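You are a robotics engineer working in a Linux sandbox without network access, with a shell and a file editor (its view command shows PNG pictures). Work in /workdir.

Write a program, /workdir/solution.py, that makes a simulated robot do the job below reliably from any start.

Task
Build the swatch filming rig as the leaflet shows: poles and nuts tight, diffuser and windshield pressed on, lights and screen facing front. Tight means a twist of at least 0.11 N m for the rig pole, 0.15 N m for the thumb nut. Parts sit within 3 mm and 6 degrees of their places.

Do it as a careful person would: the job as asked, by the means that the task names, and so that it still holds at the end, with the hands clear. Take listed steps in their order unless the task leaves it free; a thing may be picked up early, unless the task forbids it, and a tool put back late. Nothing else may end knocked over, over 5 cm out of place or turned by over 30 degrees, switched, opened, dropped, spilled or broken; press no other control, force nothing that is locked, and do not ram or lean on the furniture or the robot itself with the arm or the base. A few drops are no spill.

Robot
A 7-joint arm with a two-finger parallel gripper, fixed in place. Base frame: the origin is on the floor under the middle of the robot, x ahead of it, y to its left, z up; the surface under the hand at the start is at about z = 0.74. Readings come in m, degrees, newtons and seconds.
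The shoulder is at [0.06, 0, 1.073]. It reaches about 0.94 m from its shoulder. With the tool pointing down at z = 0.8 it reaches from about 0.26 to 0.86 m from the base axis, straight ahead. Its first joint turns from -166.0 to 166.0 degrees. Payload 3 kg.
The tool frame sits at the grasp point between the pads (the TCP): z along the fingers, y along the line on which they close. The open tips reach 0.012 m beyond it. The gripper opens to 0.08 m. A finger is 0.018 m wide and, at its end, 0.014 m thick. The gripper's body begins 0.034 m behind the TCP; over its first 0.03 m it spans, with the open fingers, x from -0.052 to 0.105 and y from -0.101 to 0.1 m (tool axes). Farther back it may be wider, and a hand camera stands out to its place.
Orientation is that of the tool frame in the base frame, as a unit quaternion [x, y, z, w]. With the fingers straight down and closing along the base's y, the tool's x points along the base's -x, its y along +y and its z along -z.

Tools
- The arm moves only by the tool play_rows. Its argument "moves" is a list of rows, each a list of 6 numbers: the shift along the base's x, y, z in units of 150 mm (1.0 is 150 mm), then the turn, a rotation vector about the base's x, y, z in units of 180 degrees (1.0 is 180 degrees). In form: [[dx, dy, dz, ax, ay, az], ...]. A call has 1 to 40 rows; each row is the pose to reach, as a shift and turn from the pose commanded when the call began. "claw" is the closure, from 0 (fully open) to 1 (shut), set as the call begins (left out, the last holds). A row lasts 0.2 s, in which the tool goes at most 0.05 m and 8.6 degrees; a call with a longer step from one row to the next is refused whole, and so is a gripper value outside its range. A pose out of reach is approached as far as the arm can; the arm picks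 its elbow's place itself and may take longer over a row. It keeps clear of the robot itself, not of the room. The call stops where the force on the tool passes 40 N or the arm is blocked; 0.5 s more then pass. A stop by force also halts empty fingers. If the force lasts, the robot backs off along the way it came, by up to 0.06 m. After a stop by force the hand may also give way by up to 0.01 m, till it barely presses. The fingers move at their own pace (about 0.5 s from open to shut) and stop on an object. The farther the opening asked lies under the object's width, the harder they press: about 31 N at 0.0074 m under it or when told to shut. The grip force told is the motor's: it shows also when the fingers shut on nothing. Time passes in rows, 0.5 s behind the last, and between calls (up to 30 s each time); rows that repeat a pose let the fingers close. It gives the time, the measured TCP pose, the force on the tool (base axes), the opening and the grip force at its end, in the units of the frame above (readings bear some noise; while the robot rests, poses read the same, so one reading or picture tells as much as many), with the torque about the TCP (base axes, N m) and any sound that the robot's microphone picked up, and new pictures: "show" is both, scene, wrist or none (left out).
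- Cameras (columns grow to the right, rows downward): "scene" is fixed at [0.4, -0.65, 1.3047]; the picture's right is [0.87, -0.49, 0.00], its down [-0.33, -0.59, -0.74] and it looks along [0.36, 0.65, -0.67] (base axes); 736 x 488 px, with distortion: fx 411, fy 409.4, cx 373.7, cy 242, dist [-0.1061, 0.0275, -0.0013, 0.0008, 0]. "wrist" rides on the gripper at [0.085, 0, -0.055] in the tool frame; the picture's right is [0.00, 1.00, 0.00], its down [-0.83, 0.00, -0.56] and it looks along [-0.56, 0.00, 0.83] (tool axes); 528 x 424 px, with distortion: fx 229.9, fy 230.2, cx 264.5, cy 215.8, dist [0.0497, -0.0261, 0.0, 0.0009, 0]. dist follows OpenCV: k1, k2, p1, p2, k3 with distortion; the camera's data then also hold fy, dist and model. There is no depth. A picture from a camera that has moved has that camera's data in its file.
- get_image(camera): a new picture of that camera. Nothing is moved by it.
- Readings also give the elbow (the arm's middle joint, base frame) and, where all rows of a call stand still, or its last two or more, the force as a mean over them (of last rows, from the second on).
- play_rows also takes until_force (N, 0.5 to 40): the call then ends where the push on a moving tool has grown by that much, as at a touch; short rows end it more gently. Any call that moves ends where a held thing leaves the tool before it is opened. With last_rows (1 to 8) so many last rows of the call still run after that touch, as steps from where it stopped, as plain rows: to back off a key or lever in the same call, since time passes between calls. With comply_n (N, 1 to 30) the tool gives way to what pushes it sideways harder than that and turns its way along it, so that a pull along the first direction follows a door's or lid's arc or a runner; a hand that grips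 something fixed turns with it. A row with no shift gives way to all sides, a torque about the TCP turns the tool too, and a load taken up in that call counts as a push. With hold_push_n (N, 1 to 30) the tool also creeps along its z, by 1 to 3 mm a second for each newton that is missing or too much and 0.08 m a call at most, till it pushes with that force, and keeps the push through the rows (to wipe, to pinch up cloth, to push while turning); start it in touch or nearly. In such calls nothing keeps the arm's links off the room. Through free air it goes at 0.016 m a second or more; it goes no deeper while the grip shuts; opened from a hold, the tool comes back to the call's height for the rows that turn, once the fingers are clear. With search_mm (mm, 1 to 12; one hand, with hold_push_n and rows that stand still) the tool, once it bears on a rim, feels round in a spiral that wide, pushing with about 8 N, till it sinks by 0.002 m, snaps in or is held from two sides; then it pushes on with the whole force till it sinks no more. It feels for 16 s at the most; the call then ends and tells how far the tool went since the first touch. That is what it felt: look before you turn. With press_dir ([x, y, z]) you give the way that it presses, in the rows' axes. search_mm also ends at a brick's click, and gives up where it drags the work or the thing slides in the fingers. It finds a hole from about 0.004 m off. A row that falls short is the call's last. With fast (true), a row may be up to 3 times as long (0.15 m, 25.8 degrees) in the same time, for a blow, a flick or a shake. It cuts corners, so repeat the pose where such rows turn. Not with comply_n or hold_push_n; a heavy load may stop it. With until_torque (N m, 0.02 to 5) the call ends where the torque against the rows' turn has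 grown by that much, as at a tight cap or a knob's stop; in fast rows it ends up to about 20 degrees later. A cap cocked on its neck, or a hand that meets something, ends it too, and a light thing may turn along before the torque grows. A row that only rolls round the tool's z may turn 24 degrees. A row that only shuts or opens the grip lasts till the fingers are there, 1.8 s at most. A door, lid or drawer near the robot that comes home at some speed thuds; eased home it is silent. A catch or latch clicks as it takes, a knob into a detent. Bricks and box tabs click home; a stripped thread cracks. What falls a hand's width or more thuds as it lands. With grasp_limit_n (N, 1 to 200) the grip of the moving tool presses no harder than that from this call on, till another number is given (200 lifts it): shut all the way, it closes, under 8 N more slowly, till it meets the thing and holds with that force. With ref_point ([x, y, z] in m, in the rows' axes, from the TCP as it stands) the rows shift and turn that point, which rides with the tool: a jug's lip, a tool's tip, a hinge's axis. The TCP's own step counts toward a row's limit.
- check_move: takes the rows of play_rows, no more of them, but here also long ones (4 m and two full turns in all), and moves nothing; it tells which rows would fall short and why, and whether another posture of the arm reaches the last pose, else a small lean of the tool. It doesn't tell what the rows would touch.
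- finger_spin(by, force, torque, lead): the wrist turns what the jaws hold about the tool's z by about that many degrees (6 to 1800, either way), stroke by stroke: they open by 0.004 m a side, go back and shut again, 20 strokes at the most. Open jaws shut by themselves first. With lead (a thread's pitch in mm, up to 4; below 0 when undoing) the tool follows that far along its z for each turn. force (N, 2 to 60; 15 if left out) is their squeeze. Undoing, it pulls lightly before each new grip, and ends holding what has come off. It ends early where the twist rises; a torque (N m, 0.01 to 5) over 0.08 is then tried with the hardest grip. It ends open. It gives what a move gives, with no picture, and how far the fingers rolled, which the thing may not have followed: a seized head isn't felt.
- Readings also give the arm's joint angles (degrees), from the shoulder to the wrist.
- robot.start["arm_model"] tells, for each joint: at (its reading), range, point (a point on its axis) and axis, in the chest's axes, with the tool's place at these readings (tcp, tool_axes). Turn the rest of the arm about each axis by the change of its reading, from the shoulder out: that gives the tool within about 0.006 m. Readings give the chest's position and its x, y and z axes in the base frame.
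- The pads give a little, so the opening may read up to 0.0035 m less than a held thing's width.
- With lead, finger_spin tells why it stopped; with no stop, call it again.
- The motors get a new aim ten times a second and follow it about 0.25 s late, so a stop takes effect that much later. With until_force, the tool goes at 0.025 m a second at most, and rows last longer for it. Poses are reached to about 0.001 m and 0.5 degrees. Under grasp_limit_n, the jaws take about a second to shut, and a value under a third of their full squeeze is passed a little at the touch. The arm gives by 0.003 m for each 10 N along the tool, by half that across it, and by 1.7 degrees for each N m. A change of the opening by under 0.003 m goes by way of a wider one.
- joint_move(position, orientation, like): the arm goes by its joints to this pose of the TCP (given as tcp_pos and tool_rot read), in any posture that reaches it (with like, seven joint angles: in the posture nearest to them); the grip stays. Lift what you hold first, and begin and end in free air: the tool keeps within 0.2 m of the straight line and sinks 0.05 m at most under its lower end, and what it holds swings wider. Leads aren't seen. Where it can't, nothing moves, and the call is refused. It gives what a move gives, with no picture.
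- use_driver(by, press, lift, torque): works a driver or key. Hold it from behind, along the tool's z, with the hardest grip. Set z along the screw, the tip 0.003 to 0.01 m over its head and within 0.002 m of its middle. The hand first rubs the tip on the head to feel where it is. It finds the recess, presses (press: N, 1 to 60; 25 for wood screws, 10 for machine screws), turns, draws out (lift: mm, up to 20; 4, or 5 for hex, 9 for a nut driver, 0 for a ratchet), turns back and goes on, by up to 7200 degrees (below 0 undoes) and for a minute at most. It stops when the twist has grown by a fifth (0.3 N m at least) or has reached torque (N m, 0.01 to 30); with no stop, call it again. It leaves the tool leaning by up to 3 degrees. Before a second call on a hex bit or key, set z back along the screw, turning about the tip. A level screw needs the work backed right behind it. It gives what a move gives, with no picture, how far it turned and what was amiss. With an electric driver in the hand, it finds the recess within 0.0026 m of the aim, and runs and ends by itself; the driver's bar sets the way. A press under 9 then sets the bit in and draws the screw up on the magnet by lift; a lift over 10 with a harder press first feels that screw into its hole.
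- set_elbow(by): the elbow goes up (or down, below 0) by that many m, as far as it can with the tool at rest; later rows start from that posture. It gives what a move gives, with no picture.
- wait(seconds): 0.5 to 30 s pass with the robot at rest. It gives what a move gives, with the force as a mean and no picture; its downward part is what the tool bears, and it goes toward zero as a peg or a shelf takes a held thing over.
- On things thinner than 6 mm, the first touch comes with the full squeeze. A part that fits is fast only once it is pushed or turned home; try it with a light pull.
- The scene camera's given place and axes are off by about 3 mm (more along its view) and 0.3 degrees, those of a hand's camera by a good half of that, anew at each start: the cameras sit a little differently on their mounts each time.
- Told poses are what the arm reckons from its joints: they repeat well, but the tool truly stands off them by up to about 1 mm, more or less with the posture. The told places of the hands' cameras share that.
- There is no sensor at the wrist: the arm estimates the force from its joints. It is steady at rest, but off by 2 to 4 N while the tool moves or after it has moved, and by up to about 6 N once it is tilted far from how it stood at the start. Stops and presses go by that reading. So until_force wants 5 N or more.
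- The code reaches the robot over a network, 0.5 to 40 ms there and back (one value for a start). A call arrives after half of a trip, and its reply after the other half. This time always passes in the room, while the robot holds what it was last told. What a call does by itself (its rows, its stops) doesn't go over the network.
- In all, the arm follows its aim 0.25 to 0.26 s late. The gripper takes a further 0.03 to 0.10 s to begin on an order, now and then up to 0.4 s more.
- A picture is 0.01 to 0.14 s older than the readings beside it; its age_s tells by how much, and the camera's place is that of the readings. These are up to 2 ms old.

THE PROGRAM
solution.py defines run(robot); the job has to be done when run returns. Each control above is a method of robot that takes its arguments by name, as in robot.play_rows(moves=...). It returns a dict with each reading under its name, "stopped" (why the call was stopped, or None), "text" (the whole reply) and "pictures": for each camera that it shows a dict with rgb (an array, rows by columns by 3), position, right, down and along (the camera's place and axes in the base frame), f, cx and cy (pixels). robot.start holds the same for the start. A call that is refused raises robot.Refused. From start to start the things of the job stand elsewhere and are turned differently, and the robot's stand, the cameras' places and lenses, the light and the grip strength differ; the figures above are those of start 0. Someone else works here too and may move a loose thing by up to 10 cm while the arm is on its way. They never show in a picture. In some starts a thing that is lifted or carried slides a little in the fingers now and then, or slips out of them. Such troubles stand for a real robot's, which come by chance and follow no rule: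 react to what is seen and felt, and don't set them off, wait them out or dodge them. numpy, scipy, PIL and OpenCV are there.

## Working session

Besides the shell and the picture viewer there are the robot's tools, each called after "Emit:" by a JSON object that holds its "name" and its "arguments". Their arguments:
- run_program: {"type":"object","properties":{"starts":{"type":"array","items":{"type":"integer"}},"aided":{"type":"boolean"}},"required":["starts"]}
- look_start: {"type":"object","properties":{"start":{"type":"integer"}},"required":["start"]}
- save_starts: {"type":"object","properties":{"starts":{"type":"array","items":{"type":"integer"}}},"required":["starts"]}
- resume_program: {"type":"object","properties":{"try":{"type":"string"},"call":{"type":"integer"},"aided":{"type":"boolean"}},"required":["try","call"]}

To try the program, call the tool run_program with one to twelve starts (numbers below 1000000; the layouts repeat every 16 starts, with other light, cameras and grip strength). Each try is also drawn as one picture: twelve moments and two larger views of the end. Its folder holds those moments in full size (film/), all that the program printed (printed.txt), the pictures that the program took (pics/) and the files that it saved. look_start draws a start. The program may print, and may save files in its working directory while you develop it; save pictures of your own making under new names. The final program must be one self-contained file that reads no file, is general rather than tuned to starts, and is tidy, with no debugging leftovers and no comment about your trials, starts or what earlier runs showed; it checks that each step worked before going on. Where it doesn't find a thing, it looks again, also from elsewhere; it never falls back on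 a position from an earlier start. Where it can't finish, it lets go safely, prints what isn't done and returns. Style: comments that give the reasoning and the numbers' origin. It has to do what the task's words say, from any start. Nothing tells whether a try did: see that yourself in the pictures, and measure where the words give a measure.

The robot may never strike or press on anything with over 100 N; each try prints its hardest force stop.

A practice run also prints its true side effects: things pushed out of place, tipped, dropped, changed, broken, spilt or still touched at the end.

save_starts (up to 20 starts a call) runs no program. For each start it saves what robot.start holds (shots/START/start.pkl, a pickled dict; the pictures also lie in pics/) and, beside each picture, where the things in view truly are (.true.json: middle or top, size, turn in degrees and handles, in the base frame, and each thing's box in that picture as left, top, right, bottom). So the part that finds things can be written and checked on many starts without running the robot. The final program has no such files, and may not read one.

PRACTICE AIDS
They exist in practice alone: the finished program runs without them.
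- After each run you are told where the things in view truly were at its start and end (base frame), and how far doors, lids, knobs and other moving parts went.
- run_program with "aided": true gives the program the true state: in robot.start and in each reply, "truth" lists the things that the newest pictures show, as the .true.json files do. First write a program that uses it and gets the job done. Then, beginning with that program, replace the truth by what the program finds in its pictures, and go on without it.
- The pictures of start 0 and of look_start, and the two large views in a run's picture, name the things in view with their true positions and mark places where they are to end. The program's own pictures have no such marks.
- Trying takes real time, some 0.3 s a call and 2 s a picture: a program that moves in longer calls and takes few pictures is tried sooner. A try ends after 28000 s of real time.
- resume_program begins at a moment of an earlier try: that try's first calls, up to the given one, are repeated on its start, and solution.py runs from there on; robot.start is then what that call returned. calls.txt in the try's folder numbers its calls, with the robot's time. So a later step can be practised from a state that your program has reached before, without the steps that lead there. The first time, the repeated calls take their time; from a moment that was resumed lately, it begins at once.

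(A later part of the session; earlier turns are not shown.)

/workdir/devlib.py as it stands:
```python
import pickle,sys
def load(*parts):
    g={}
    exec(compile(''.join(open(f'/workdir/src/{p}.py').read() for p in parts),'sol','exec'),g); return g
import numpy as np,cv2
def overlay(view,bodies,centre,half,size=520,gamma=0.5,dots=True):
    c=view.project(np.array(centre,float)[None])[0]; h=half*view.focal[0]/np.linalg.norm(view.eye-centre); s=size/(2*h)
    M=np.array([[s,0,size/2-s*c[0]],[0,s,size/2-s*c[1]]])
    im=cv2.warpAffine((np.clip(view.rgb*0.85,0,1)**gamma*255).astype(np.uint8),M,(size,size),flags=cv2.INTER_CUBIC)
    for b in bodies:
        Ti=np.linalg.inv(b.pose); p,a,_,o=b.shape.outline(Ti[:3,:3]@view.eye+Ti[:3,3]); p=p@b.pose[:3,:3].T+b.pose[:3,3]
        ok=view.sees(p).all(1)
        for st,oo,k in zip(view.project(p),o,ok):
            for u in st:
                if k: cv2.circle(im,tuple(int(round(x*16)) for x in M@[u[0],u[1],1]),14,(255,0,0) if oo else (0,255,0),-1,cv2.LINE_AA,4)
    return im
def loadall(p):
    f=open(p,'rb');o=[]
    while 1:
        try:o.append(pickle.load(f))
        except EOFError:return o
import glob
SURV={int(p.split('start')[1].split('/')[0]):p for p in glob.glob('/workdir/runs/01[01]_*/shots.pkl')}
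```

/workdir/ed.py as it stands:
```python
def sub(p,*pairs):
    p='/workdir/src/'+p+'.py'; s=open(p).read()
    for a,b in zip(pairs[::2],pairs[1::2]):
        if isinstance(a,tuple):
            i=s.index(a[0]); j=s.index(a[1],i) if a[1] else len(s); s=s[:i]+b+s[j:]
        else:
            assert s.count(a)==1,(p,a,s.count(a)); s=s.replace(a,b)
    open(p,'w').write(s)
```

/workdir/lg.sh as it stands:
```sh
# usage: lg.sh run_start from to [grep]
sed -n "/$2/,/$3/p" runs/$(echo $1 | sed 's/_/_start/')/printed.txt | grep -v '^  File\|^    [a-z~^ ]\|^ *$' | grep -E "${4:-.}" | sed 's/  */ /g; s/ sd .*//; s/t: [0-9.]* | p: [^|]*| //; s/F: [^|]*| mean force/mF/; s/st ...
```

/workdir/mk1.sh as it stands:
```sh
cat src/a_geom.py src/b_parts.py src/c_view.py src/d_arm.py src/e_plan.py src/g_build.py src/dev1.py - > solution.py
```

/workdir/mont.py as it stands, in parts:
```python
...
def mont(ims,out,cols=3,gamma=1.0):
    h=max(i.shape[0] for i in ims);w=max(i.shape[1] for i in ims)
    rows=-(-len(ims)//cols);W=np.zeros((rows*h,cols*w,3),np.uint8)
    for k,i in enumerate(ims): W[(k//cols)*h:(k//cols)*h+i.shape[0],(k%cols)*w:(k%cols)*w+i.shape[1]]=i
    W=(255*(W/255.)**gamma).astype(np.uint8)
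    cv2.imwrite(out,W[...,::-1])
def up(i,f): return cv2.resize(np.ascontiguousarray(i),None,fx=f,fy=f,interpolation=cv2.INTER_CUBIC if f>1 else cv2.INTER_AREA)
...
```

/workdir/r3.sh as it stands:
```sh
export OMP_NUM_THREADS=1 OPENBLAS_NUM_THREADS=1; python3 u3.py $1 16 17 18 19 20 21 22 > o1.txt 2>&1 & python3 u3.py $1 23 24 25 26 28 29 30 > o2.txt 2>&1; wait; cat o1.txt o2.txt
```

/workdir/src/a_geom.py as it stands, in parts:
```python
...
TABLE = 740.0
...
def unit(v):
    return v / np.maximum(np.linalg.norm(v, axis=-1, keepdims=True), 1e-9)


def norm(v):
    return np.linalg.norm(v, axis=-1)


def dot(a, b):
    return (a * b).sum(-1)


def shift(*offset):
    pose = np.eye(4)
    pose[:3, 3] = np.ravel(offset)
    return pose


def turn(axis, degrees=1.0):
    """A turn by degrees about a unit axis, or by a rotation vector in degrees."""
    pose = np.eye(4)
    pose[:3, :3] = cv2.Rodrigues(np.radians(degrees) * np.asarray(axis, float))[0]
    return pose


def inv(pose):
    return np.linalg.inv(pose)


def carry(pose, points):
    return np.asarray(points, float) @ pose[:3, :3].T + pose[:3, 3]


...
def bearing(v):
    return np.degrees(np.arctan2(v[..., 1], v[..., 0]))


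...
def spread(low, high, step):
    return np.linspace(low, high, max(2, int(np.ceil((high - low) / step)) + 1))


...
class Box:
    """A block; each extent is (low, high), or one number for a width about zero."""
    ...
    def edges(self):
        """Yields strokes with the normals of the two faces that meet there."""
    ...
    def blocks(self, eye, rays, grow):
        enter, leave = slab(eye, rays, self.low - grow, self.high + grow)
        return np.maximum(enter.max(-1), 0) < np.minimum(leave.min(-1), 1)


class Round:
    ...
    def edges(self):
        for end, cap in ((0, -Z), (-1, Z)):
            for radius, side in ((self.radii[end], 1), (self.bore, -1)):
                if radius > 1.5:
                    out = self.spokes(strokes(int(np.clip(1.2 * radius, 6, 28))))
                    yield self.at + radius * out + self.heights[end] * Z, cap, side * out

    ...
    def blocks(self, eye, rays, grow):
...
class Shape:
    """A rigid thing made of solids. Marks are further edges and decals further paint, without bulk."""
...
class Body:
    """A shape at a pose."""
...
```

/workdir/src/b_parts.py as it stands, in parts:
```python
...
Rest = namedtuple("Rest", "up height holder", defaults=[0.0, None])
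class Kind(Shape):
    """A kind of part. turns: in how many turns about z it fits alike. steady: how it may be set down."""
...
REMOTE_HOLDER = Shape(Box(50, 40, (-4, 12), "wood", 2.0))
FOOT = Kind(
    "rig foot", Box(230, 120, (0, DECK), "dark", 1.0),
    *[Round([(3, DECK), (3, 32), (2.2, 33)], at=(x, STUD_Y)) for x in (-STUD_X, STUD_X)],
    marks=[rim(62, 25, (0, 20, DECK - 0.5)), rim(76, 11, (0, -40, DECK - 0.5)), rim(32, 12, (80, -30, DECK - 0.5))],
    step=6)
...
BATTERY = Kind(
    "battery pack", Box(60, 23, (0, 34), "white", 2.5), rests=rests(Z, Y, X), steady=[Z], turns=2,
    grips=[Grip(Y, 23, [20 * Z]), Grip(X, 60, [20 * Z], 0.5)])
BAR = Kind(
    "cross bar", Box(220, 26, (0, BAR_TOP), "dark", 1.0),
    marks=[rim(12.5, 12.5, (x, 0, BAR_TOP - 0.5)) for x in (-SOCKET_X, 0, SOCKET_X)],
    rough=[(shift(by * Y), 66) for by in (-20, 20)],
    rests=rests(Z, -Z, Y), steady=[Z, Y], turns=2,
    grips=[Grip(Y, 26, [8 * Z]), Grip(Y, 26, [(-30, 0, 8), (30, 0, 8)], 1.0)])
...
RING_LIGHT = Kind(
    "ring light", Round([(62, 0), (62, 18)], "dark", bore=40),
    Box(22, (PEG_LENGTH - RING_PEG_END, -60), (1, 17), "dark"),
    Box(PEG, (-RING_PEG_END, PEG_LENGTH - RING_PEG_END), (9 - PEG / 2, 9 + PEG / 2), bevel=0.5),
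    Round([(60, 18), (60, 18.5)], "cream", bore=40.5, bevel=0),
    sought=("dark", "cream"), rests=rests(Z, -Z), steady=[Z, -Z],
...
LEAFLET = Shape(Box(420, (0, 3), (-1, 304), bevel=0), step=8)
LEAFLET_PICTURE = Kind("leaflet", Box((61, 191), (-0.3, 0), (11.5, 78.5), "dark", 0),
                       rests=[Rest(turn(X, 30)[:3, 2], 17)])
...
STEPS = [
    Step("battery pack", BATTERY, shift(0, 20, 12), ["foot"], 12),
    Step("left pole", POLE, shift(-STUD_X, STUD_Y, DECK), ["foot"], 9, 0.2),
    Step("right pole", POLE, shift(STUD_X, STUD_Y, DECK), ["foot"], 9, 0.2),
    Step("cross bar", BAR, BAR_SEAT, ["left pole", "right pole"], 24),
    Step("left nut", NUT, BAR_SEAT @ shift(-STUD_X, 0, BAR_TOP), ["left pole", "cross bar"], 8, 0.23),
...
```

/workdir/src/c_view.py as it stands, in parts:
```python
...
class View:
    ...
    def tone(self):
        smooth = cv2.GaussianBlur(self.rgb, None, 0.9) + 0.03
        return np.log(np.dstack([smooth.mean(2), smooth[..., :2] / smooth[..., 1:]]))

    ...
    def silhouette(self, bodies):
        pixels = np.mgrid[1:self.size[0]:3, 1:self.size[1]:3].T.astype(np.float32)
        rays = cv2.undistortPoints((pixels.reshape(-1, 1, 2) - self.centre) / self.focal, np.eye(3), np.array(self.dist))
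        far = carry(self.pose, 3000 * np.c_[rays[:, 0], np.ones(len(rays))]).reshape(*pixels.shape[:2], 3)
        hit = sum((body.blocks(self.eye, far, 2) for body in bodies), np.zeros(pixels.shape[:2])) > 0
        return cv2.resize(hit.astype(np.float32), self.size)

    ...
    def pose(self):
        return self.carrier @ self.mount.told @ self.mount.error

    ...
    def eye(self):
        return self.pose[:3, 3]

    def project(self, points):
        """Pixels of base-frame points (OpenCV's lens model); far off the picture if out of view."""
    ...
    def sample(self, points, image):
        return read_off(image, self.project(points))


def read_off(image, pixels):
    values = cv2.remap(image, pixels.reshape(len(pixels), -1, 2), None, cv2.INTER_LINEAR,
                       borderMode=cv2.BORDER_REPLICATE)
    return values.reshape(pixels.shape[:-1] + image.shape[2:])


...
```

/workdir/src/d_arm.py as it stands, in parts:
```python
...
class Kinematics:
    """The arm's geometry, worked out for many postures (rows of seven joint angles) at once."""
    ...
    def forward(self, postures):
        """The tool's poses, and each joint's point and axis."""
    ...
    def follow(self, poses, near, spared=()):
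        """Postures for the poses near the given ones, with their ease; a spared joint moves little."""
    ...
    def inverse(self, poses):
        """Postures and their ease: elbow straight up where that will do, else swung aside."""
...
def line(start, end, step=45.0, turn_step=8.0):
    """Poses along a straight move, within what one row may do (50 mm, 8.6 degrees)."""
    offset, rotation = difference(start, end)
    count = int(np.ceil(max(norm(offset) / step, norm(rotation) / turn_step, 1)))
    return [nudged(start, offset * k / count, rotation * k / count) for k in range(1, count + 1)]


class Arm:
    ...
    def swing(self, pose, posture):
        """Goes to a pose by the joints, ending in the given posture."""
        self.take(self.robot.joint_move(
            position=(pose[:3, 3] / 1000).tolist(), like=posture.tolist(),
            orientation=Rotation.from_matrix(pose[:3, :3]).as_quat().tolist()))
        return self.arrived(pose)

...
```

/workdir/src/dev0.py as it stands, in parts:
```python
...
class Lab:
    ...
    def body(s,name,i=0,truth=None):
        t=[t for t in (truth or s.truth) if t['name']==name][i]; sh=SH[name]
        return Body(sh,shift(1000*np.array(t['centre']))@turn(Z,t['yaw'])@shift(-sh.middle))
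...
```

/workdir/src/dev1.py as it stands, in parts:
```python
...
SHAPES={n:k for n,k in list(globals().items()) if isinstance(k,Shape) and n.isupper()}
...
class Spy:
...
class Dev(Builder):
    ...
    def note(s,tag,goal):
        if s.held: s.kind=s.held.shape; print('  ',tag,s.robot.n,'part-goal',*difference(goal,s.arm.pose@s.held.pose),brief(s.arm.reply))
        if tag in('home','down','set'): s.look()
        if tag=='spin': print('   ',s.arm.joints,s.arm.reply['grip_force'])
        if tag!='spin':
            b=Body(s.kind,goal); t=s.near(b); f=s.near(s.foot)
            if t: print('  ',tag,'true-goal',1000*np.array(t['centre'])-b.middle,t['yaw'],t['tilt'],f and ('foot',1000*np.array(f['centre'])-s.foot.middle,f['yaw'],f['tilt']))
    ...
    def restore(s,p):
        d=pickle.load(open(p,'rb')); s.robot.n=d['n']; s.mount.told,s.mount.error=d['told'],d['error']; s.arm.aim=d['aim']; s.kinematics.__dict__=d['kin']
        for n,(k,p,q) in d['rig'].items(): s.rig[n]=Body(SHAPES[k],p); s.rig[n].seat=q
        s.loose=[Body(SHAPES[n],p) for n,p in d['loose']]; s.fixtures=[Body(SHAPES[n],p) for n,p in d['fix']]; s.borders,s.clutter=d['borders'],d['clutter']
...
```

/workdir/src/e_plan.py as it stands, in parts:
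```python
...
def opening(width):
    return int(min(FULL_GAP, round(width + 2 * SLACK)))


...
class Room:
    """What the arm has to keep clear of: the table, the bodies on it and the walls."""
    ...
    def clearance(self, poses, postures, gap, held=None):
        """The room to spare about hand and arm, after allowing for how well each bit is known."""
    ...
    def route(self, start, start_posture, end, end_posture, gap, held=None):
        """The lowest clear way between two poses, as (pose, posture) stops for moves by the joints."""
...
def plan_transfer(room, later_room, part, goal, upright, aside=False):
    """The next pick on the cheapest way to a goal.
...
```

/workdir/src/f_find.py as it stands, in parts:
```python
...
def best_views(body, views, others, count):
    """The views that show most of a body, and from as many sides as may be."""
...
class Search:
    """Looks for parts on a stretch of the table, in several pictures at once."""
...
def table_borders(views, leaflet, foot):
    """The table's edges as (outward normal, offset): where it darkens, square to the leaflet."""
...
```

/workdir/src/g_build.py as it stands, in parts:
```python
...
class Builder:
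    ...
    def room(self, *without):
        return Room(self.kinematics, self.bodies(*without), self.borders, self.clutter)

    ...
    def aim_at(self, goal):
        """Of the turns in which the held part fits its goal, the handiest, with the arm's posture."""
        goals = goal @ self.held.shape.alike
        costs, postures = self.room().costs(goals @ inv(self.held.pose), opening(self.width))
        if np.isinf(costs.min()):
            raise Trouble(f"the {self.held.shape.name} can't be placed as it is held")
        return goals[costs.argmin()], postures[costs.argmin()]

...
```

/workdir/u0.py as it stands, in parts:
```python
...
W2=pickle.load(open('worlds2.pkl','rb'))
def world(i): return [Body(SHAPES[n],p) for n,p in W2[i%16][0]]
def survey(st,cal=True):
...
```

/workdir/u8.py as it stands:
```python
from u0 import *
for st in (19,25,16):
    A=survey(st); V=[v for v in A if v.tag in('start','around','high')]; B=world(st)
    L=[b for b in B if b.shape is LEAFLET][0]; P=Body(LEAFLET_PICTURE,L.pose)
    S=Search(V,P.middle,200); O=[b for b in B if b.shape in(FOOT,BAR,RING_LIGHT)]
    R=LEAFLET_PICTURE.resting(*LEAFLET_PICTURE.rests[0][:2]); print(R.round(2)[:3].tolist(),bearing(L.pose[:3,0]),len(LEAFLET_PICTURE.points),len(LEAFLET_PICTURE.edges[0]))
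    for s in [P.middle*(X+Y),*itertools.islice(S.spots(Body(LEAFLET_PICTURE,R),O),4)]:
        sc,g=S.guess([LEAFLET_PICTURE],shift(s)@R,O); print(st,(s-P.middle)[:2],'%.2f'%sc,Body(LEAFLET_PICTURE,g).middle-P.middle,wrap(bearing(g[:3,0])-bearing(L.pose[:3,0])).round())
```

```bash
cd /workdir && python3 - <<'E'
from ed import sub
sub('f_find',('def table_borders','def other_things'),'''def table_borders(views, leaflet, foot):
    """The table's edges as (outward normal, offset): the straight lines beyond which it is darker."""
    levels = [np.where(view.unhidden > view.silhouette([leaflet]) + 0.5, view.tone[..., 0], np.nan) for view in views]
    standing = np.r_[foot.points, leaflet.points]

    def border(yaw):
        out, along = turn(Z, bearing(leaflet.pose[:3, 0]) + yaw)[:3, :2].T
        offsets, sideways = (standing @ out).max() + np.arange(0, 500, CELL), foot.middle @ along + spread(-500, 500, 20)
        lines = TABLE * Z + offsets[:, None, None] * out + sideways[:, None] * along
        level = np.array([view.sample(lines, image) for view, image in zip(views, levels)])
        drop = level[:, :-4] - level[:, 4:]
        share = (drop > 0.12).sum((0, 2)) / (np.isfinite(drop).sum((0, 2)) + 10)
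        return share.max(), out, offsets[share.argmax() + 2]

    frames = [[border(askew + side) for side in range(0, 360, 90)] for askew in range(-20, 21)]
    best = max(frames, key=lambda frame: sum(share for share, *_ in frame))
    return [(out, offset) for share, out, offset in best if share > 0.45]


''')
sub('b_parts','''                       rests=[Rest(turn(X, 30)[:3, 2], 17)])''','''                       sought=("dark", "red", "teal", "pink"), rests=[Rest(turn(X, 30)[:3, 2], 17)])''',
'REMOTE_HOLDER = Shape(Box(50, 40, (-4, 12), "wood", 2.0))','REMOTE_HOLDER = Kind("remote\'s holder", Box(50, 40, (-4, 12), "wood", 2.0), turns=2)',
'EMPTY_HOLDER = Kind("remote\'s holder", *REMOTE_HOLDER.solids, turns=2)\n','')
E
python3 u8.py | grep -v '^\[\['; grep -l Refused runs/01[2-7]*/printed.txt; for f in $(grep -l Refused runs/01[2-7]*/printed.txt); do grep -B22 -m1 'Refused' $f | grep -v '^  File\|^    [a-z~^ ]' | cut -c1-200 | tail -6; tail -2 $(dirname $f)/calls.txt | cut -c1-400; done
```

```text
19 [0. 0.] 0.42 [-32.5    8.13   5.54] 173.0
19 [-15.  30.] 0.44 [-31.25   5.62   5.54] 173.0
19 [35. -5.] 0.43 [-5.63 19.38  5.54] 41.0
19 [-200.  -95.] 0.29 [-224.38  -78.75    5.54] -103.0
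19 [-150.  120.] 0.34 [-158.13  111.87    5.54] 173.0
25 [0. 0.] 0.41 [-0.    0.    5.54] 9.0
25 [-25.  10.] 0.43 [-0.62  1.87  5.54] 9.0
25 [ -80. -200.] 0.34 [ -63.75 -200.      5.54] 9.0
25 [ 20. -15.] 0.40 [-4.38  9.38  5.54] 9.0
25 [ 125. -155.] 0.39 [ 149.38 -163.13    5.54] 21.0
16 [0. 0.] 0.43 [ 0.   -0.    5.54] 4.0
16 [-15.  20.] 0.45 [1.25 3.75 5.54] 4.0
16 [  0. -30.] 0.40 [0.   2.5  5.54] 4.0
16 [ -30. -200.] 0.31 [  -5.62 -200.      5.54] 64.0
16 [40.  5.] 0.40 [-0.63  5.    5.54] 4.0
runs/015_start1/printed.txt
runs/015_start2/printed.txt
34 46.7 s play_rows
35 48.9 s joint_move
469 1124.8 s play_rows
470 1126.2 s joint_move
```

```bash
cd /workdir && cat > u8.py <<'E'
from u0 import *
ims=[]
for st in (19,):
    A=survey(st); V=[v for v in A if v.tag in('start','around','high')]; B=world(st)
    L=[b for b in B if b.shape is LEAFLET][0]; P=Body(LEAFLET_PICTURE,L.pose@shift(0,0,5))
    S=Search(V,P.middle,200); O=[b for b in B if b.shape in(FOOT,BAR,RING_LIGHT)]
    shape=P.shape; step=8.1
    points, a, b = shape.edges[:3, ::len(shape.edges[0]) // 40 + 1, 1]
    some = slice(None, None, len(shape.points) // 24 + 1)
    probes = np.r_[points + 1.2 * step * unit(a + b), (shape.points + 1.2 * step * shape.normals)[some],(shape.points - 1.5 * shape.normals)[some]]
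    for v in best_views(P,V,O,6):
        e=carry(inv(P.pose),v.eye); ins=shape.blocks(e,2*probes-e,0); px=v.project(carry(P.pose,probes)); r=read_off(S.painted(v,shape.sought),px)
        print(ins.sum(),r[ins].sum(0),(~ins).sum(),r[~ins].sum(0))
        im=up((np.dstack([S.painted(v,shape.sought)[...,0]]*3)*255).astype(np.uint8),3)
        for p,i in zip(px,ins): cv2.circle(im,tuple(int(x) for x in p*3+1),2,(0,255,0) if i else (255,0,0),-1)
        c=(v.project(P.middle)*3).astype(int); ims.append(np.pad(im,((200,200),(200,200),(0,0)))[max(c[1],0):c[1]+400,max(c[0],0):c[0]+400])
mont(ims[:3],'pics/a.png',3,1)
E
python3 u8.py;  for f in runs/015_start[12]/printed.txt; do grep -B12 -m1 'Traceback' $f  | cut -c1-200 | grep -E 'pick|travel|!'; done; grep '^ pick' runs/015_start2/printed.txt | tail -1
```

```text
36 [25.56 36.  ] 44 [11.88 44.  ]
35 [16.37 20.54] 45 [ 8.01 28.59]
36 [16.64 19.72] 44 [ 7.94 25.88]
35 [13.04 18.39] 45 [ 5.94 23.02]
35 [15.6  21.33] 45 [ 7.5  26.96]
36 [0.93 0.94] 44 [2.19 6.91]
 pick battery pack 16 cost 3.6 tilt 38 w 23 [ 1.83 -0.   33.38] [-51.  84.  20.  37.  17.  39. 112.] False 16:36:16
   travel 3 legs [ 687.13 -549.65  831.13] [-39.6  59.3  -2.8  73.5 -15.3  15.6  59.8]
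   travel 3 legs [ 705.42 -559.17  842.9 ] [-54.2  67.   18.5  57.3  21.3  34.6 112.2]
 pick phone 455 cost 2.0 tilt 60 w 74 [  0.   -5.6 126.5] [  28.   75.  -22.   51.  -42.   -4. -116.] False 16:49:56
   travel 1 legs [838.7  367.14 966.36] [26.7 55.2 -2.2 57.   0.5 42.6 90.5]
   travel 1 legs [871.99 330.31 934.96] [  30.6   61.7  -23.4   65.6  -50.8   -9.1 -110.1]
 pick phone 455 cost 2.0 tilt 60 w 74 [  0.   -5.6 126.5] [  28.   75.  -22.   51.  -42.   -4. -116.] False 16:49:56
```

View /workdir/pics/a.png

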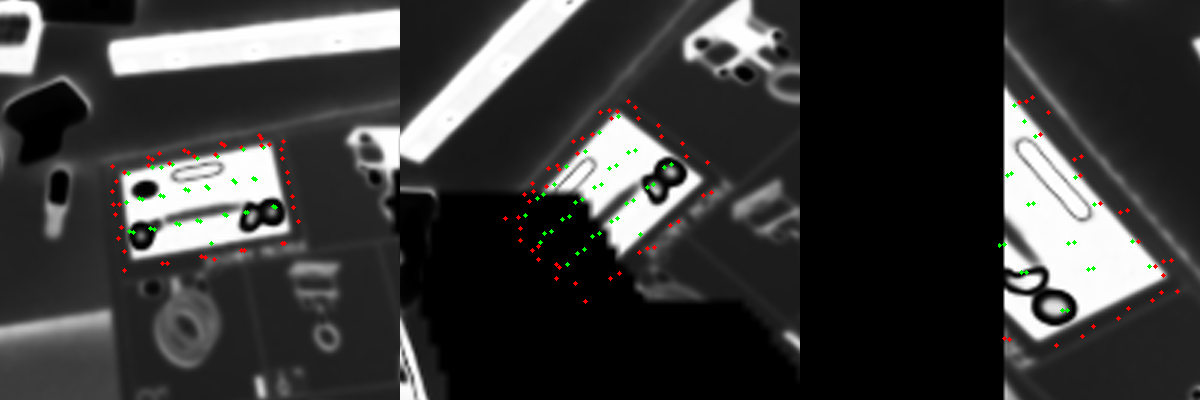

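```bash
cd /workdir && python3 - <<'E'
from ed import sub
sub('a_geom','''        self.points, self.normals, owner = np.concatenate(skin).transpose(1, 0, 2)''','''        # The points are shuffled, so that the first few are a fair sample of the surface.
        self.points, self.normals, owner = np.random.default_rng(0).permutation(np.concatenate(skin)).transpose(1, 0, 2)''')
sub('f_find','np.flatnonzero(shape.paints)[::len(shape.points) // 120 + 1]','np.flatnonzero(shape.paints)[:150]',
'body.points[::len(body.points) // 12]','body.points[:20]',
'''            some = slice(None, None, len(shape.points) // 24 + 1)
''','',
'shape.normals)[some],','shape.normals)[:24],','shape.normals)[some]]','shape.normals)[:40]]',
'part.points[::len(part.points) // 60]','part.points[:100]')
E
sed -i 's/EMPTY_HOLDER/REMOTE_HOLDER/g' u3.py
python3 - <<'E'
import pickle
s=pickle.load(open('/workdir/shots/0/start.pkl','rb')); print(s['arm_model']['range']); print(s['text'][-900:])
E
ls runs/015_start1 runs/015_start2 | tr '\n' ' '; tail -5 runs/015_start1/printed.txt | cut -c1-300; sh r3.sh x | sed 's/ rank\[[0-9]*\]//g; s/ flip[0-9]*//' | grep -oE '^[0-9]+:|[a-z]+ [0-9]+( BAD[0-9]+)? ERR [0-9.]+ [0-9]+|[0-9]+s [0-9]+s .*' | tr '\n' ' ' | sed 's/ \([0-9]*:\)/\n\1/g'
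```

```text
[[-164.0, 164.0], [-99.0, 99.0], [-164.0, 164.0], [6.0, 174.0], [-164.0, 164.0], [-33.0, 179.0], [-209.0, 119.0]]
t: 0.0
tcp_pos: [0.3718, -0.2228, 1.0657]
tool_rot: [0.0, 1.0, 0.0, 0.0]
wrist_force: [0.0, 0.0, 0.0]
moment: [0.0, 0.0, 0.0]
finger_gap: 0.08
grip_force: 0.1
joint angles: [-17.8, -30.0, -16.6, 148.1, -9.4, 61.3, -27.8]
elbow: [-0.0329, 0.005, 1.3861]
chest position: [-0.0, -0.0001, 1.0731]
chest axes: [[1.0, 0.0, 0.0], [0.0, 1.0, 0.0], [0.0, 0.0, 1.0]]
Refused: it found no way there; nothing moved

                                                                                                                                                                                                                                                                                                            
16: 35s 1s [(89, 213), (179, 498), (-91, 576)] 5822
17: leaf 76 BAD76 ERR 44.7 1 33s 2s [(88, 217), (178, 575), (-92, 580)] 4275
18: phon 47 ERR 4.4 4 diff 52 BAD52 ERR 421.5 5 46s 2s [(90, 210), (-180, 550), (-90, 580)] 5159
19: 38s 2s [(89, 233), (179, 493), (-91, 557)] 4453
20: leaf 77 ERR 4.5 0 29s 1s [(90, 220), (-180, 530), (-90, 577)] 6247
21: 42s 1s [(93, 215), (-177, 515), (-87, 581)] 6984
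22: phon 39 BAD39 ERR 20.5 180 diff 60 BAD60 ERR 465.0 3 27s 1s [(92, 222), (-178, 540), (-88, 574)] 3265
23: diff 53 BAD53 ERR 397.9 7 29s 1s [(90, 210), (-180, 535), (-90, 585)] 7319
24: 27s 1s [(94, 224), (-176, 430), (-86, 569)] 6424
25: 30s 1s [(90, 210), (-180, 555), (-90, 576)] 1615
26: 44s 1s [(91, 218), (-179, 510), (-89, 587)] 11733
28: 35s 1s [(90, 200), (-180, 530), (-90, 585)] 3139
29: phon 54 ERR 4.4 180 fill 63 ERR 4.0 1 41s 1s [(92, 232), (-178, 465), (-88, 572)] 3481
30: phon 44 ERR 4.5 2 remo 47 ERR 2.3 9 remo 54 ERR 4.6 1 diff 43 BAD43 ERR 475.5 1 36s 2s [(89, 208), (179, 543), (-91, 593)] 3610 
```

```bash
cd /workdir && sed -i 's#src/e_plan.py src/g_build.py#src/e_plan.py src/f_find.py src/g_build.py#' mk1.sh && sh mk1.sh <<'E'
def run(robot):
    robot=Spy(robot); robot.start={**pickle.load(open('/workdir/shots/0/start.pkl','rb')),**{k:v for k,v in robot.start.items() if k!='pictures'}}
    b=Dev(robot); b.restore('/workdir/runs/015_start1/state16.pkl'); arm=b.arm; arm.aim=arm.pose
    f=open('/workdir/runs/015_start1/shots.pkl','rb')
    while 1:
        try: c=pickle.load(f)
        except EOFError: break
    b.held=Body(SHAPES[c['held'][0]],c['held'][1]); b.width=23; b.loose=[p for p in b.loose if p.shape is not BATTERY]
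    goal,q=b.aim_at(b.foot.pose@STEPS[0].seat); T=shift(57*Z)@goal@inv(b.held.pose); q=b.kinematics.follow(T,q)[0][0]
    stops=b.room().route(arm.pose,arm.joints,T,q,23,b.held); print(arm.joints,arm.pose[:3,3])
    def go(P,q,d=0):
        path=b.kinematics.forward(np.linspace(arm.joints,q,21))[0][:,:3,3]; dev=norm(path-np.linspace(path[0],path[-1],21)).max()
        print(' '*d,'to',q,P[:3,3],'dev %.0f sink %.0f'%(dev,min(path[0,2],path[-1,2])-path[:,2].min()))
        try: arm.swing(P,q); print(' '*d,'ok',arm.joints)
        except robot.Refused as e:
            print(' '*d,e)
            if d<3: m=(arm.joints+q)/2; go(b.kinematics.forward(m[None])[0][0],m,d+1); go(P,q,d+1)
    for s in stops: go(*s)
E
```

```text
(no output)
```

Emit:
{"name": "resume_program", "arguments": {"try": "015_start1", "call": 34}}

```text
start 1: the program ran to its end; ended at 56 s after 5 calls; force stops 0; side effects: rig battery is still touched; picture: runs/018_start1/film.png
truly, at the start (base frame, m): rig foot middle [0.599, -0.084, 0.756], turned -89.0 degrees; cross bar middle [0.731, -0.121, 0.748], turned -86.0 degrees; ring light middle [0.665, 0.115, 0.749], turned -90.0 degrees; microphone middle [0.533, -0.49, 0.774], turned -82.0 degrees; fill light middle [0.634, -0.303, 0.781], turned -90.0 degrees; colour filter middle [0.73, -0.291, 0.769], turned -88.0 degrees; shutter remote middle [0.784, -0.25, 0.765], turned 83.0 degrees; battery pack middle [0.722, -0.557, 0.757], turned -176.0 degrees; phone middle [0.749, -0.398, 0.819], turned -89.0 degrees; rig pole middle [0.434, 0.168, 0.789], turned -68.0 degrees; rig pole middle [0.524, 0.274, 0.789], turned -66.0 degrees; thumb nut middle [0.439, -0.257, 0.747], turned -107.0 degrees; thumb nut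 middle [0.534, -0.243, 0.747], turned -77.0 degrees; diffuser ring middle [0.728, 0.281, 0.745], turned 23.0 degrees; foam windshield middle [0.671, -0.377, 0.757], turned -133.0 degrees
truly, at the end (base frame, m): rig foot middle [0.599, -0.084, 0.756], turned -89.0 degrees; cross bar middle [0.731, -0.121, 0.748], turned -86.0 degrees; ring light middle [0.665, 0.115, 0.749], turned -90.0 degrees; microphone middle [0.533, -0.49, 0.774], turned -82.0 degrees; fill light middle [0.634, -0.303, 0.781], turned -90.0 degrees; colour filter middle [0.73, -0.291, 0.769], turned -88.0 degrees; shutter remote middle [0.784, -0.25, 0.765], turned 83.0 degrees; battery pack middle [0.619, -0.083, 0.826], turned 91.0 degrees; phone middle [0.749, -0.398, 0.819], turned -89.0 degrees; rig pole middle [0.434, 0.168, 0.789], turned -68.0 degrees; rig pole middle [0.524, 0.274, 0.789], turned -66.0 degrees; thumb nut middle [0.439, -0.257, 0.747], turned -107.0 degrees; thumb nut middle [0.534, -0.243, 0.747], turned -77.0 degrees; diffuser ring middle [0.728, 0.281, 0.745], turned 23.0 degrees; foam windshield middle [0.671, -0.377, 0.757], turned -133.0 degrees; parts block middle [0.635, -0.275, 0.749], turned -90.0 degrees
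[-51.2  76.   17.3  45.6  20.8  37.4 112.1] [ 719.7 -558.5  807.7]
 to [-57.96  40.7   19.42  80.01  24.51  37.73 114.46] [ 673.9  -519.73 1007.7 ] dev 17 sink 0
 ok [-56.6  40.3  17.5  80.   26.3  38.1 113.5]
 to [ -0.83   8.59   2.3  120.27 -44.44  60.73 -63.17] [ 618.73  -81.51 1007.7 ] dev 85 sink 24
 it found no way there; nothing moved
  to [-28.72  24.44   9.9  100.14  -9.07  49.41  25.16] [ 696.47 -238.01  984.  ] dev 28 sink 0
  ok [-28.9  24.6  10.2  99.9  -9.4  49.7  25.4]
  to [ -0.83   8.59   2.3  120.27 -44.44  60.73 -63.17] [ 618.73  -81.51 1007.7 ] dev 16 sink 0
  ok [ -1.4   8.7   2.9 120.1 -44.1  60.9 -63.2]
 to [  0.48  26.31  -1.03 120.58 -54.42  47.49 -47.79] [618.73 -81.51 842.61] dev 8 sink 0
 ok [ -0.6  26.3   0.2 120.6 -55.2  47.9 -47.1]
```

```bash
cd /workdir && for r in 13 2; do sed -n '/STEP left pole/,/STEP cross/p;/STEP left nut/,/STEP right nut/p' runs/015_start$r/printed.txt | grep -A1 -E 'spin [0-9]|travel' | grep -E '^    \[|spin [0-9]|travel' | sed 's/  */ /g; s/part-goal//; s/p: [^|]*|//; s/F: [^|]*|//' | grep -B1 -A1 spin | cut -c1-260; done
```

```text
 travel 1 legs [ 616.58 -277.53 886.83] [-26.5 26.1 0.1 111.2 -0.5 42.7 -61.3]
 spin 73  [ 0.16 -0.77 3.56] [ -0.26 -0.27 -100.07] t: 104.0 |   mean force: [-0.13, 1.25, -0.12] | gap: 0.0346 | fingers rolled: 100.0 | strokes: 2
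 [ -8.8 33.3 -18.2 110.6 15.6 38.7 27.8] 0.2
 spin 74  [-0.31 -0.93 3.46] [ -0.57 -0.29 -140.03] t: 117.9 |   mean force: [-0.95, -0.04, 0.07] | gap: 0.0343 | fingers rolled: 100.0 | strokes: 3
 [ -2.3 34.9 -25.1 110.1 22.1 39.9 63.8] 0.1
 spin 75  [-0.46 -0.62 3.46] [ -0.64 -0.18 -179.9 ] t: 123.4 |   mean force: [-0.96, -0.22, -0.99] | gap: 0.0343 | fingers rolled: 40.0 | strokes: 1
 [ 4.2 37.1 -32.1 109.6 28.9 41.6 99.5] 0.1
 spin 76  [ 0.02 -0.79 2.36] [ -0.28 0.09 -75.27] t: 188.4 |   mean force: [-0.26, -0.64, -0.59] | gap: 0.0343 | fingers rolled: 836.0 | strokes: 7 | stopped: the twist at the wrist rose to the torque asked for
 [-15.4 32.6 -11.4 110.4 9.5 38.4 7. ] 0.1
--
 travel 1 legs [ 443.95 -199.13 887.01] [-20.5 0.3 -6.9 150.4 -0.4 29.2 12.1]
 spin 106  [-1.01 -1.02 1.1 ] [ -0.69 -0.02 -90.5 ] t: 280.7 |   mean force: [-0.69, 0.91, -0.47] | gap: 0.0343 | fingers rolled: 990.0 | strokes: 7
 [ -1.5 10.2 -23.8 150. 9.8 21.1 95.7] 0.1
 spin 107  [-0.94 -0.6 1.7 ] [ 0.09 0.59 47.24] t: 303.3 |   mean force: [-1.57, 0.66, 0.06] | gap: 0.0343 | fingers rolled: 69.0 | strokes: 3 | stopped: the twist at the wrist rose to the torque asked for
 [ -4.8 9.9 -20.8 149.8 8.5 21.7 -41.2] 0.1
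--
 travel 2 legs [ 616.61 -277.6 924.13] [ -27.2 22.3 0.8 110.9 -0.5 46.4 -136.5]
 spin 173  [-0.53 -0.41 4.67] [ 0.94 0.29 89.02] t: 445.6 |   mean force: [0.61, 0.2, 0.89] | gap: 0.0394 | fingers rolled: 1170.0 | strokes: 7
 [ 6.8 33.4 -35.7 109.5 26.4 46.3 116.9] 0.0
 spin 174  [-0.09 0.26 3.07] [ 0.76 0.26 88.66] t: 505.0 |   mean force: [-0.93, 0.67, -0.14] | gap: 0.0403 | fingers rolled: 900.0 | strokes: 6
 [ 4.8 32.7 -33.4 109.7 24.9 45.7 118.2] 0.0
 spin 175  [0.03 0.61 3.07] [ 0.19 0.58 -166.11] t: 529.6 |   mean force: [-0.8, -0.7, 0.73] | gap: 0.04 | fingers rolled: 101.0 | strokes: 3 | stopped: the twist at the wrist rose to the torque asked for
 [-12.7 28.4 -14.5 111. 10.9 42.2 21.7] 0.0
 travel 3 legs [416.53 295.74 886.99] [ 43.6 4.5 -3.9 144.6 1.1 30.7 79.8]
 spin 72  [ 0.53 -0.01 3.68] [-0.06 -0.1 20.15] t: 117.6 |   mean force: [-1.05, 0.18, -0.88] | gap: 0.0343 | fingers rolled: 100.0 | strokes: 2
 [ 35.2 12.4 4.1 144.3 -2.2 23.3 62.3] 0.1
 spin 73  [ 0.25 -0.32 3.58] [ -0.13 -0.18 -19.93] t: 130.8 |   mean force: [0.28, -2.02, -0.63] | gap: 0.0335 | fingers rolled: 100.0 | strokes: 2
 [ 41.4 12.4 -1.6 144.3 0.5 23.3 100.5] 0.0
 spin 74  [ 0.54 -0.42 3.68] [-0.23 -0.16 0.86] t: 142.8 |   mean force: [-0.53, -1.1, -0.69] | gap: 0.0343 | fingers rolled: 40.0 | strokes: 1
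 [ 37.9 12.4 1.6 144.4 -1.5 23.3 81.2] 0.1
 spin 75  [0.25 0.33 1.68] [ -0.04 -0.67 100.83] t: 208.4 |   mean force: [0.53, 0.03, 0.44] | gap: 0.0343 | fingers rolled: 860.0 | strokes: 7 | stopped: the twist at the wrist rose to the torque asked for
 [ 18.7 13.4 19.2 144.5 -11.2 22.8 -12. ] 0.0
--
 travel 1 legs [542.98 438.84 886.62] [ 41.1 30.6 1.2 103.6 -0.5 45.8 -51.3]
 spin 106  [-0.24 -0.6 0.85] [ 0.35 0.98 179.34] t: 301.0 |   mean force: [-0.7, -0.67, 0.04] | gap: 0.0343 | fingers rolled: 1080.0 | strokes: 7
 [ 60.2 38.4 -19.5 102.4 17.2 42.8 118.9] 0.1
 spin 107  [-0.4 -0.64 1.14] [ -0.6 0.15 -13.39] t: 320.2 |   mean force: [-0.77, -1.07, 0.61] | gap: 0.0343 | fingers rolled: 2.0 | strokes: 2 | stopped: the twist at the wrist rose to the torque asked for
 [ 30.2 37.1 13.2 103. -12.3 41.7 -30.2] 0.0
--
 travel 2 legs [416.42 295.73 924.28] [ 38.7 -0.5 1. 143.7 0.1 37. 35.5]
 spin 177  [-0.27 -0.8 2.83] [ -0.46 -0.5 -59.73] t: 468.9 |   mean force: [-2.33, -1.98, 0.51] | gap: 0.0387 | fingers rolled: 960.0 | strokes: 6
 [ 32. 6.7 7.5 144.4 -2.8 29.4 97.7] 0.1
 spin 178  [-0.25 -0.93 0.13] [ -1.19 -0.16 -59.62] t: 528.2 |   mean force: [-1.47, -0.82, 0.68] | gap: 0.0387 | fingers rolled: 900.0 | strokes: 6
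 [ 29.8 7.3 9.6 143.8 -3.4 30.1 98. ] 0.1
 spin 179  [-0.52 -0.34 -0.47] [-1.18 1.1 87.2 ] t: 571.5 |   mean force: [-0.62, -0.51, -0.13] | gap: 0.039 | fingers rolled: 364.0 | strokes: 5 | stopped: the twist at the wrist rose to the torque asked for
 [ 15.9 8. 23.1 143.8 -8.5 30. -44.8] 0.0
```

```bash
cd /workdir && cat > v1.py <<'E'
from u0 import *
for i in map(int,sys.argv[1:]):
    K=Kinematics(pickle.load(open(f'shots/{i}/start.pkl','rb'))); B=world(i); bo=W2[i][1]; cl=np.zeros((0,3))
    if os.path.exists(f'/tmp/found{i+16}.pkl'):
        F,bo,cl=pickle.load(open(f'/tmp/found{i+16}.pkl','rb')); B=[b for b in B if b.shape is not LEAFLET]+[Body(LEAFLET,p) for n,p in F if n=='LEAFLET']
        cl=cl[KDTree(np.concatenate([b.points for b in B])).query(cl)[0]>25]
    foot=[b for b in B if b.shape is FOOT][0]; out=f'{i}: studs {[round(norm((carry(foot.pose,(x,30,0))-K.shoulder)[:2])) for x in (-95,95)]} '; t=time.time()
    for s in STEPS:
        goal=foot.pose@s.seat; out+=' '+s.name.split()[-1][:4]
        for k in range(4):
            part,p=min([(b,plan_transfer(r,r,b,goal,bool(s.torque))) for b in B if b.shape is s.kind and not hasattr(b,'done') for r in [Room(K,[o for o in B if o is not b],bo,cl)]],key=lambda o:o[1].cost)
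            out+=' %.1f'%p.cost+'r'*int(not np.allclose(p.nudge,np.eye(4)))
            if p.target is None or np.isinf(p.cost): break
            part.pose=p.target; out+='>'
        if s.torque:
            r=Room(K,[o for o in B if o is not part],bo,cl); T=np.array([goal@turn(Z,y)@p.grasp for y in range(0,360,10)]); q,e=K.inverse(T); c=r.clearance(T,q,opening(p.width))
            if c.min()<10 or np.median(e)<.6: out+='(sweep %.0f %d ease %.1f)'%(c.min(),(c<5).sum(),np.median(e))
        part.pose=goal; part.done=1
    print(out,'%.0fs'%(time.time()-t),flush=True)
E
cat > p2.sh <<'E'
export OMP_NUM_THREADS=1 OPENBLAS_NUM_THREADS=1; python3 $1 $2 > o1.txt 2>&1 & python3 $1 $3 > o2.txt 2>&1; wait; cat o1.txt o2.txt
E
sh p2.sh v1.py "0 1 2 3 4 5 6 7" "8 9 10 11 12 13 14 15"
```

```text
0: studs [506, 325]  pack 0.2 pole 0.0 pole 0.3 bar 1.9 nut 0.5 nut 2.1 ligh 0.0 micr 0.0 filt 0.6 wind 0.0 ligh 3.1 diff 4.4 remo 3.9 phon 1.8 41s
1: studs [568, 598]  pack inf pole 0.0 pole 0.0 bar 8.0 nut 0.4 nut 1.6 ligh 3.6 micr 0.2 filt 2.3 wind 1.2 ligh 4.6 diff 3.8 remo 13.4r> 2.1 phon 1.9 57s
2: studs [464, 652]  pack 2.4 pole 0.0 pole 0.0 bar 2.4 nut 0.5 nut 0.5 ligh 0.0 micr 0.2 filt 2.6 wind 0.0 ligh 4.0 diff inf remo 5.3 phon 2.0 43s
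3: studs [289, 463]  pack inf pole inf(sweep -188 36 ease 0.8) pole 0.0 bar 2.3 nut 2.8(sweep 25 0 ease 0.2) nut 4.8> 0.4 ligh 0.0 micr 7.8 filt 2.2 wind 0.4 ligh inf diff 4.7 remo inf phon 1.9 49s
4: studs [392, 531]  pack 7.9> 0.0 pole 0.0 pole 0.1 bar 2.0 nut 1.9 nut 7.0> 0.6(sweep -1 3 ease 3.5) ligh 0.9 micr 0.7 filt 3.5 wind 1.4 ligh inf diff 4.7 remo 5.1> 2.1 phon 3.3 54s
5: studs [451, 607]  pack 0.0 pole 0.0 pole 0.0 bar 2.3 nut 0.4 nut 0.4 ligh 0.4 micr 0.2 filt 1.5 wind 0.0 ligh 3.9 diff 3.8 remo inf phon 3.8 36s
6: studs [603, 611]  pack 0.3 pole 0.0 pole 0.0 bar inf nut 1.4 nut 10.1> 0.4 ligh 0.0 micr 0.0 filt 2.4 wind 0.5 ligh 6.3 diff inf remo 5.3 phon 2.8 76s
7: studs [448, 603]  pack 0.0 pole 0.0 pole 0.0 bar 4.4 nut 3.2 nut 10.2> 0.4 ligh 0.4 micr 9.3 filt 0.9 wind 2.1 ligh inf diff inf remo inf phon 2.1 113s
8: studs [575, 606]  pack inf pole 0.1 pole 0.0 bar 8.7 nut 1.2 nut 1.3 ligh 0.2 micr 0.0 filt 0.8 wind 0.0 ligh 4.3 diff 4.7 remo inf phon inf 44s
9: studs [665, 684]  pack 0.0 pole 0.0 pole 0.0 bar inf nut 0.4 nut 4.7> 0.4 ligh 1.8 micr 0.0 filt 2.8 wind 5.2 ligh 7.2> 3.1 diff 4.7 remo 4.6 phon inf 61s
10: studs [550, 584]  pack 15.6> 0.5 pole 0.0 pole 0.0 bar 3.6 nut 0.5 nut 0.9 ligh 0.0 micr 0.4 filt 3.6 wind 0.0 ligh 6.4> 3.3 diff 14.9> 11.5 remo 7.6> 2.2 phon 1.9 118s
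Traceback (most recent call last):
  File "/workdir/v1.py", line 3, in <module>
    K=Kinematics(pickle.load(open(f'shots/{i}/start.pkl','rb'))); B=world(i); bo=W2[i][1]; cl=np.zeros((0,3))
                                                                    ~~~~~^^^
  File "/workdir/u0.py", line 10, in world
    def world(i): return [Body(SHAPES[n],p) for n,p in W2[i%16][0]]
                                                       ~~^^^^^^
KeyError: 11
```

```bash
cd /workdir && sed -i 's/query(cl)\[0\]>25\]/query(cl)[0]>2500]/' v1.py && sh p2.sh v1.py "0 1 2 3 4 5 6" "7 8 9 10 12 13 14"; python3 - <<'E'
import json,glob
for i in range(16):
    T=json.load(open(glob.glob(f'/workdir/shots/{i}/pics/*scene*.true.json')[0])); T=T if isinstance(T,list) else T['things']
    print(i,[t['centre'][:2] for t in T if t['name']=='rig foot'],end='; ')
E
```

```text
0: studs [506, 325]  pack 0.2 pole 0.0 pole 0.3 bar 1.9 nut 0.5 nut 2.1 ligh 0.0 micr 0.0 filt 0.6 wind 0.0 ligh 3.1 diff 4.4 remo 3.9 phon 1.8 48s
1: studs [568, 598]  pack 3.6 pole 0.0 pole 0.0 bar 8.0 nut 0.4 nut 1.6 ligh 3.6 micr 0.0 filt 2.3 wind 1.2 ligh 4.6 diff 3.8 remo 13.4r> 2.1 phon 1.9 52s
2: studs [464, 652]  pack 0.2 pole 0.0 pole 0.0 bar 2.4 nut 0.5 nut 0.5 ligh 0.0 micr 0.2 filt 2.6 wind 0.0 ligh 3.9 diff 5.0 remo 5.3 phon 2.0 28s
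3: studs [289, 463]  pack 0.5 pole inf(sweep -188 36 ease 0.8) pole 0.0 bar 2.3 nut 2.8(sweep 25 0 ease 0.2) nut 4.8> 0.4 ligh 0.0 micr 8.6 filt 2.2 wind 0.1 ligh 3.8 diff 3.8 remo 6.9> 2.2 phon 1.9 45s
4: studs [392, 531]  pack 0.0 pole 0.0 pole 0.0 bar 1.5 nut 1.9 nut 6.9> 0.4 ligh 0.0 micr 0.7 filt 3.5 wind 0.0 ligh 3.8 diff 4.7 remo 5.1> 2.1 phon 3.3 49s
5: studs [451, 607]  pack 0.0 pole 0.0 pole 0.0 bar 2.3 nut 0.4 nut 0.4 ligh 0.3 micr 0.2 filt 1.5 wind 0.0 ligh 3.9 diff 4.1 remo 7.8r> 2.3 phon 1.8 45s
6: studs [603, 611]  pack 0.3 pole 0.0 pole 0.0 bar inf nut 1.4 nut 9.8> 0.4 ligh 0.0 micr 0.0 filt 2.4 wind 0.0 ligh 6.2> 3.1 diff 4.9 remo 5.3 phon 2.0 67s
7: studs [448, 603]  pack 0.0 pole 0.0 pole 0.0 bar 4.4 nut 3.2 nut 10.2> 0.4 ligh 0.2 micr 9.3 filt 0.9 wind 0.0 ligh 3.8 diff 4.7 remo 7.4r> 2.2 phon 1.8 91s
8: studs [575, 606]  pack 0.0 pole 0.1 pole 0.0 bar 8.7 nut 1.2 nut 1.3 ligh 0.2 micr 0.0 filt 0.8 wind 0.0 ligh 4.3 diff 4.7 remo inf phon 1.9 30s
9: studs [665, 684]  pack 0.0 pole 0.0 pole 0.0 bar inf nut 0.4 nut 4.7> 0.4 ligh 1.8 micr 0.0 filt 2.8 wind 0.1 ligh 7.2> 3.1 diff 4.7 remo 2.2 phon 4.1 45s
10: studs [550, 584]  pack 0.5 pole 0.0 pole 0.0 bar 3.6 nut 0.5 nut 0.9 ligh 0.0 micr 0.4 filt 3.6 wind 0.0 ligh 6.4> 3.3 diff 15.4> 12.0 remo 7.6> 2.2 phon 1.9 70s
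12: studs [779, 782]  pack 1.7 pole 0.4(sweep 4 3 ease 1.1) pole 0.0(sweep 9 0 ease 1.0) bar 3.8 nut 0.4 nut 0.9 ligh 0.0 micr 0.0 filt 5.6 wind 0.0 ligh 6.1> 3.1 diff 4.7 remo 11.6r> 2.2 phon 1.9 66s
13: studs [622, 432]  pack 0.0 pole 0.0 pole 0.0 bar 7.5 nut 0.4 nut 4.7 ligh 0.4 micr 0.3 filt 2.2 wind 0.0 ligh 3.8 diff 3.9 remo 8.1> 2.1 phon 1.8 61s
14: studs [493, 475]  pack 0.0 pole 0.0 pole 0.0 bar inf nut 0.5 nut 1.8 ligh 0.6 micr 0.0 filt 1.8 wind 0.0 ligh 3.4 diff 5.0 remo 11.6r> 3.0 phon 2.4 65s
0 [[0.484, 0.002]]; 1 [[0.599, -0.084]]; 2 [[0.503, 0.347]]; 3 [[0.427, -0.122]]; 4 [[0.47, 0.153]]; 5 [[0.459, 0.37]]; 6 [[0.627, -0.055]]; 7 [[0.445, 0.379]]; 8 [[0.612, -0.039]]; 9 [[0.576, 0.375]]; 10 [[0.512, 0.378]]; 11 [[0.595, 0.003]]; 12 [[0.62, 0.491]]; 13 [[0.543, -0.21]]; 14 [[0.457, -0.201]]; 15 [[0.431, 0.356]]; 
```

```bash
cd /workdir && cat > v2.py <<'E'
from u0 import *
import json
for i in W2:
    B=world(i); F,bo,cl=pickle.load(open(f'/tmp/found{i+16}.pkl','rb')); L=[Body(LEAFLET,p) for n,p in F if n=='LEAFLET'][0]; L0=[b for b in B if b.shape is LEAFLET][0]
    bar=[b for b in B if b.shape is BAR][0]; n=unit(L.pose[:3,1]*(X+Y))
    def d(L,p): return dot(L.pose[:3,3]-p*(X+Y)-TABLE*Z,L.pose[:3,1])/np.cos(np.radians(30))
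    O=[b for b in B if b is not bar and b.shape is not LEAFLET]; pts=np.concatenate([b.points for b in O]); tr=KDTree(pts)
    free=max(s for s in range(0,100,2) if all(tr.query(bar.points[:800]-t*n)[0].min()>3 for t in range(0,s+1,2)))
    print(i,'bar to leaflet',[round(d(L,carry(bar.pose,(x,0,0)))) for x in (-100,0,100)],'old',round(d(L0,bar.middle)),'free',free,'leaf z %.1f'%L.pose[2,3])
E
python3 v2.py
```

```text
0 bar to leaflet [37, 82, 127] old 87 free 40 leaf z 747.4
1 bar to leaflet [84, 79, 73] old 72 free 48 leaf z 747.1
2 bar to leaflet [121, 83, 46] old 86 free 66 leaf z 747.9
3 bar to leaflet [78, 92, 106] old 96 free 24 leaf z 747.6
4 bar to leaflet [86, 180, 275] old 183 free 98 leaf z 747.5
5 bar to leaflet [116, 110, 105] old 113 free 20 leaf z 747.2
6 bar to leaflet [62, 70, 78] old 73 free 30 leaf z 747.5
7 bar to leaflet [57, 80, 103] old 84 free 38 leaf z 748.0
8 bar to leaflet [61, 76, 90] old 79 free 34 leaf z 748.2
9 bar to leaflet [66, 61, 56] old 64 free 42 leaf z 747.4
10 bar to leaflet [101, 85, 70] old 88 free 42 leaf z 747.7
12 bar to leaflet [353, 364, 375] old 366 free 98 leaf z 746.9
13 bar to leaflet [85, 80, 76] old 84 free 28 leaf z 748.3
14 bar to leaflet [36, 42, 47] old 45 free 34 leaf z 747.7
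```

```bash
cd /workdir && cat >> u0.py <<'E'
def plan_view(B,bo=(),cl=np.zeros((0,3)),c=None,half=560,s=0.6,label=''):
    c=[b for b in B if b.shape is FOOT][0].middle if c is None else c; n=int(2*half*s); im=np.full((n,n,3),255,np.uint8)
    def px(P): return np.c_[(c[1]-P[:,1]+half)*s,(c[0]-P[:,0]+half)*s].astype(int)
    def put(P,f):
        P=P[np.argsort(P[:,2])]
        for p,z in zip(px(P),P[:,2]): cv2.circle(im,(int(p[0]),int(p[1])),1,f(min((z-740)/160,1)),-1)
    put(np.concatenate([b.points for b in B]),lambda h:(int(170-170*h),int(170-170*h),int(170+85*h)))
    put(cl,lambda h:(255,int(200-200*h),0)); put(np.array([[60,0,900.]]),lambda h:(0,160,0))
    for nn,o in bo:
        p=px(np.array([nn*o+k*2000*np.cross(Z,nn) for k in(-1,1)])); cv2.line(im,tuple(map(int,p[0])),tuple(map(int,p[1])),(0,160,0))
    cv2.putText(im,label,(4,16),0,.6,(0,0,0)); return im
E
cat > v3.py <<'E'
from u0 import *
ims=[]
for i in map(int,sys.argv[1:]):
    F,bo,cl=pickle.load(open(f'/tmp/found{i+16}.pkl','rb')); B=[b for b in world(i) if b.shape is not LEAFLET]+[Body(LEAFLET,p) for n,p in F if n=='LEAFLET']
    ims.append(plan_view(B,bo,cl,label=str(i)))
mont(ims,'pics/a.png',3,1)
E
python3 v3.py 8 14 9 10 1 3; ls pics | head -40
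```

```text
a.png
b.png
lf0.png
lf1.png
lf2.png
sc0.png
sc1.png
sc2.png
sc3.png
wr0.png
wr1.png
```

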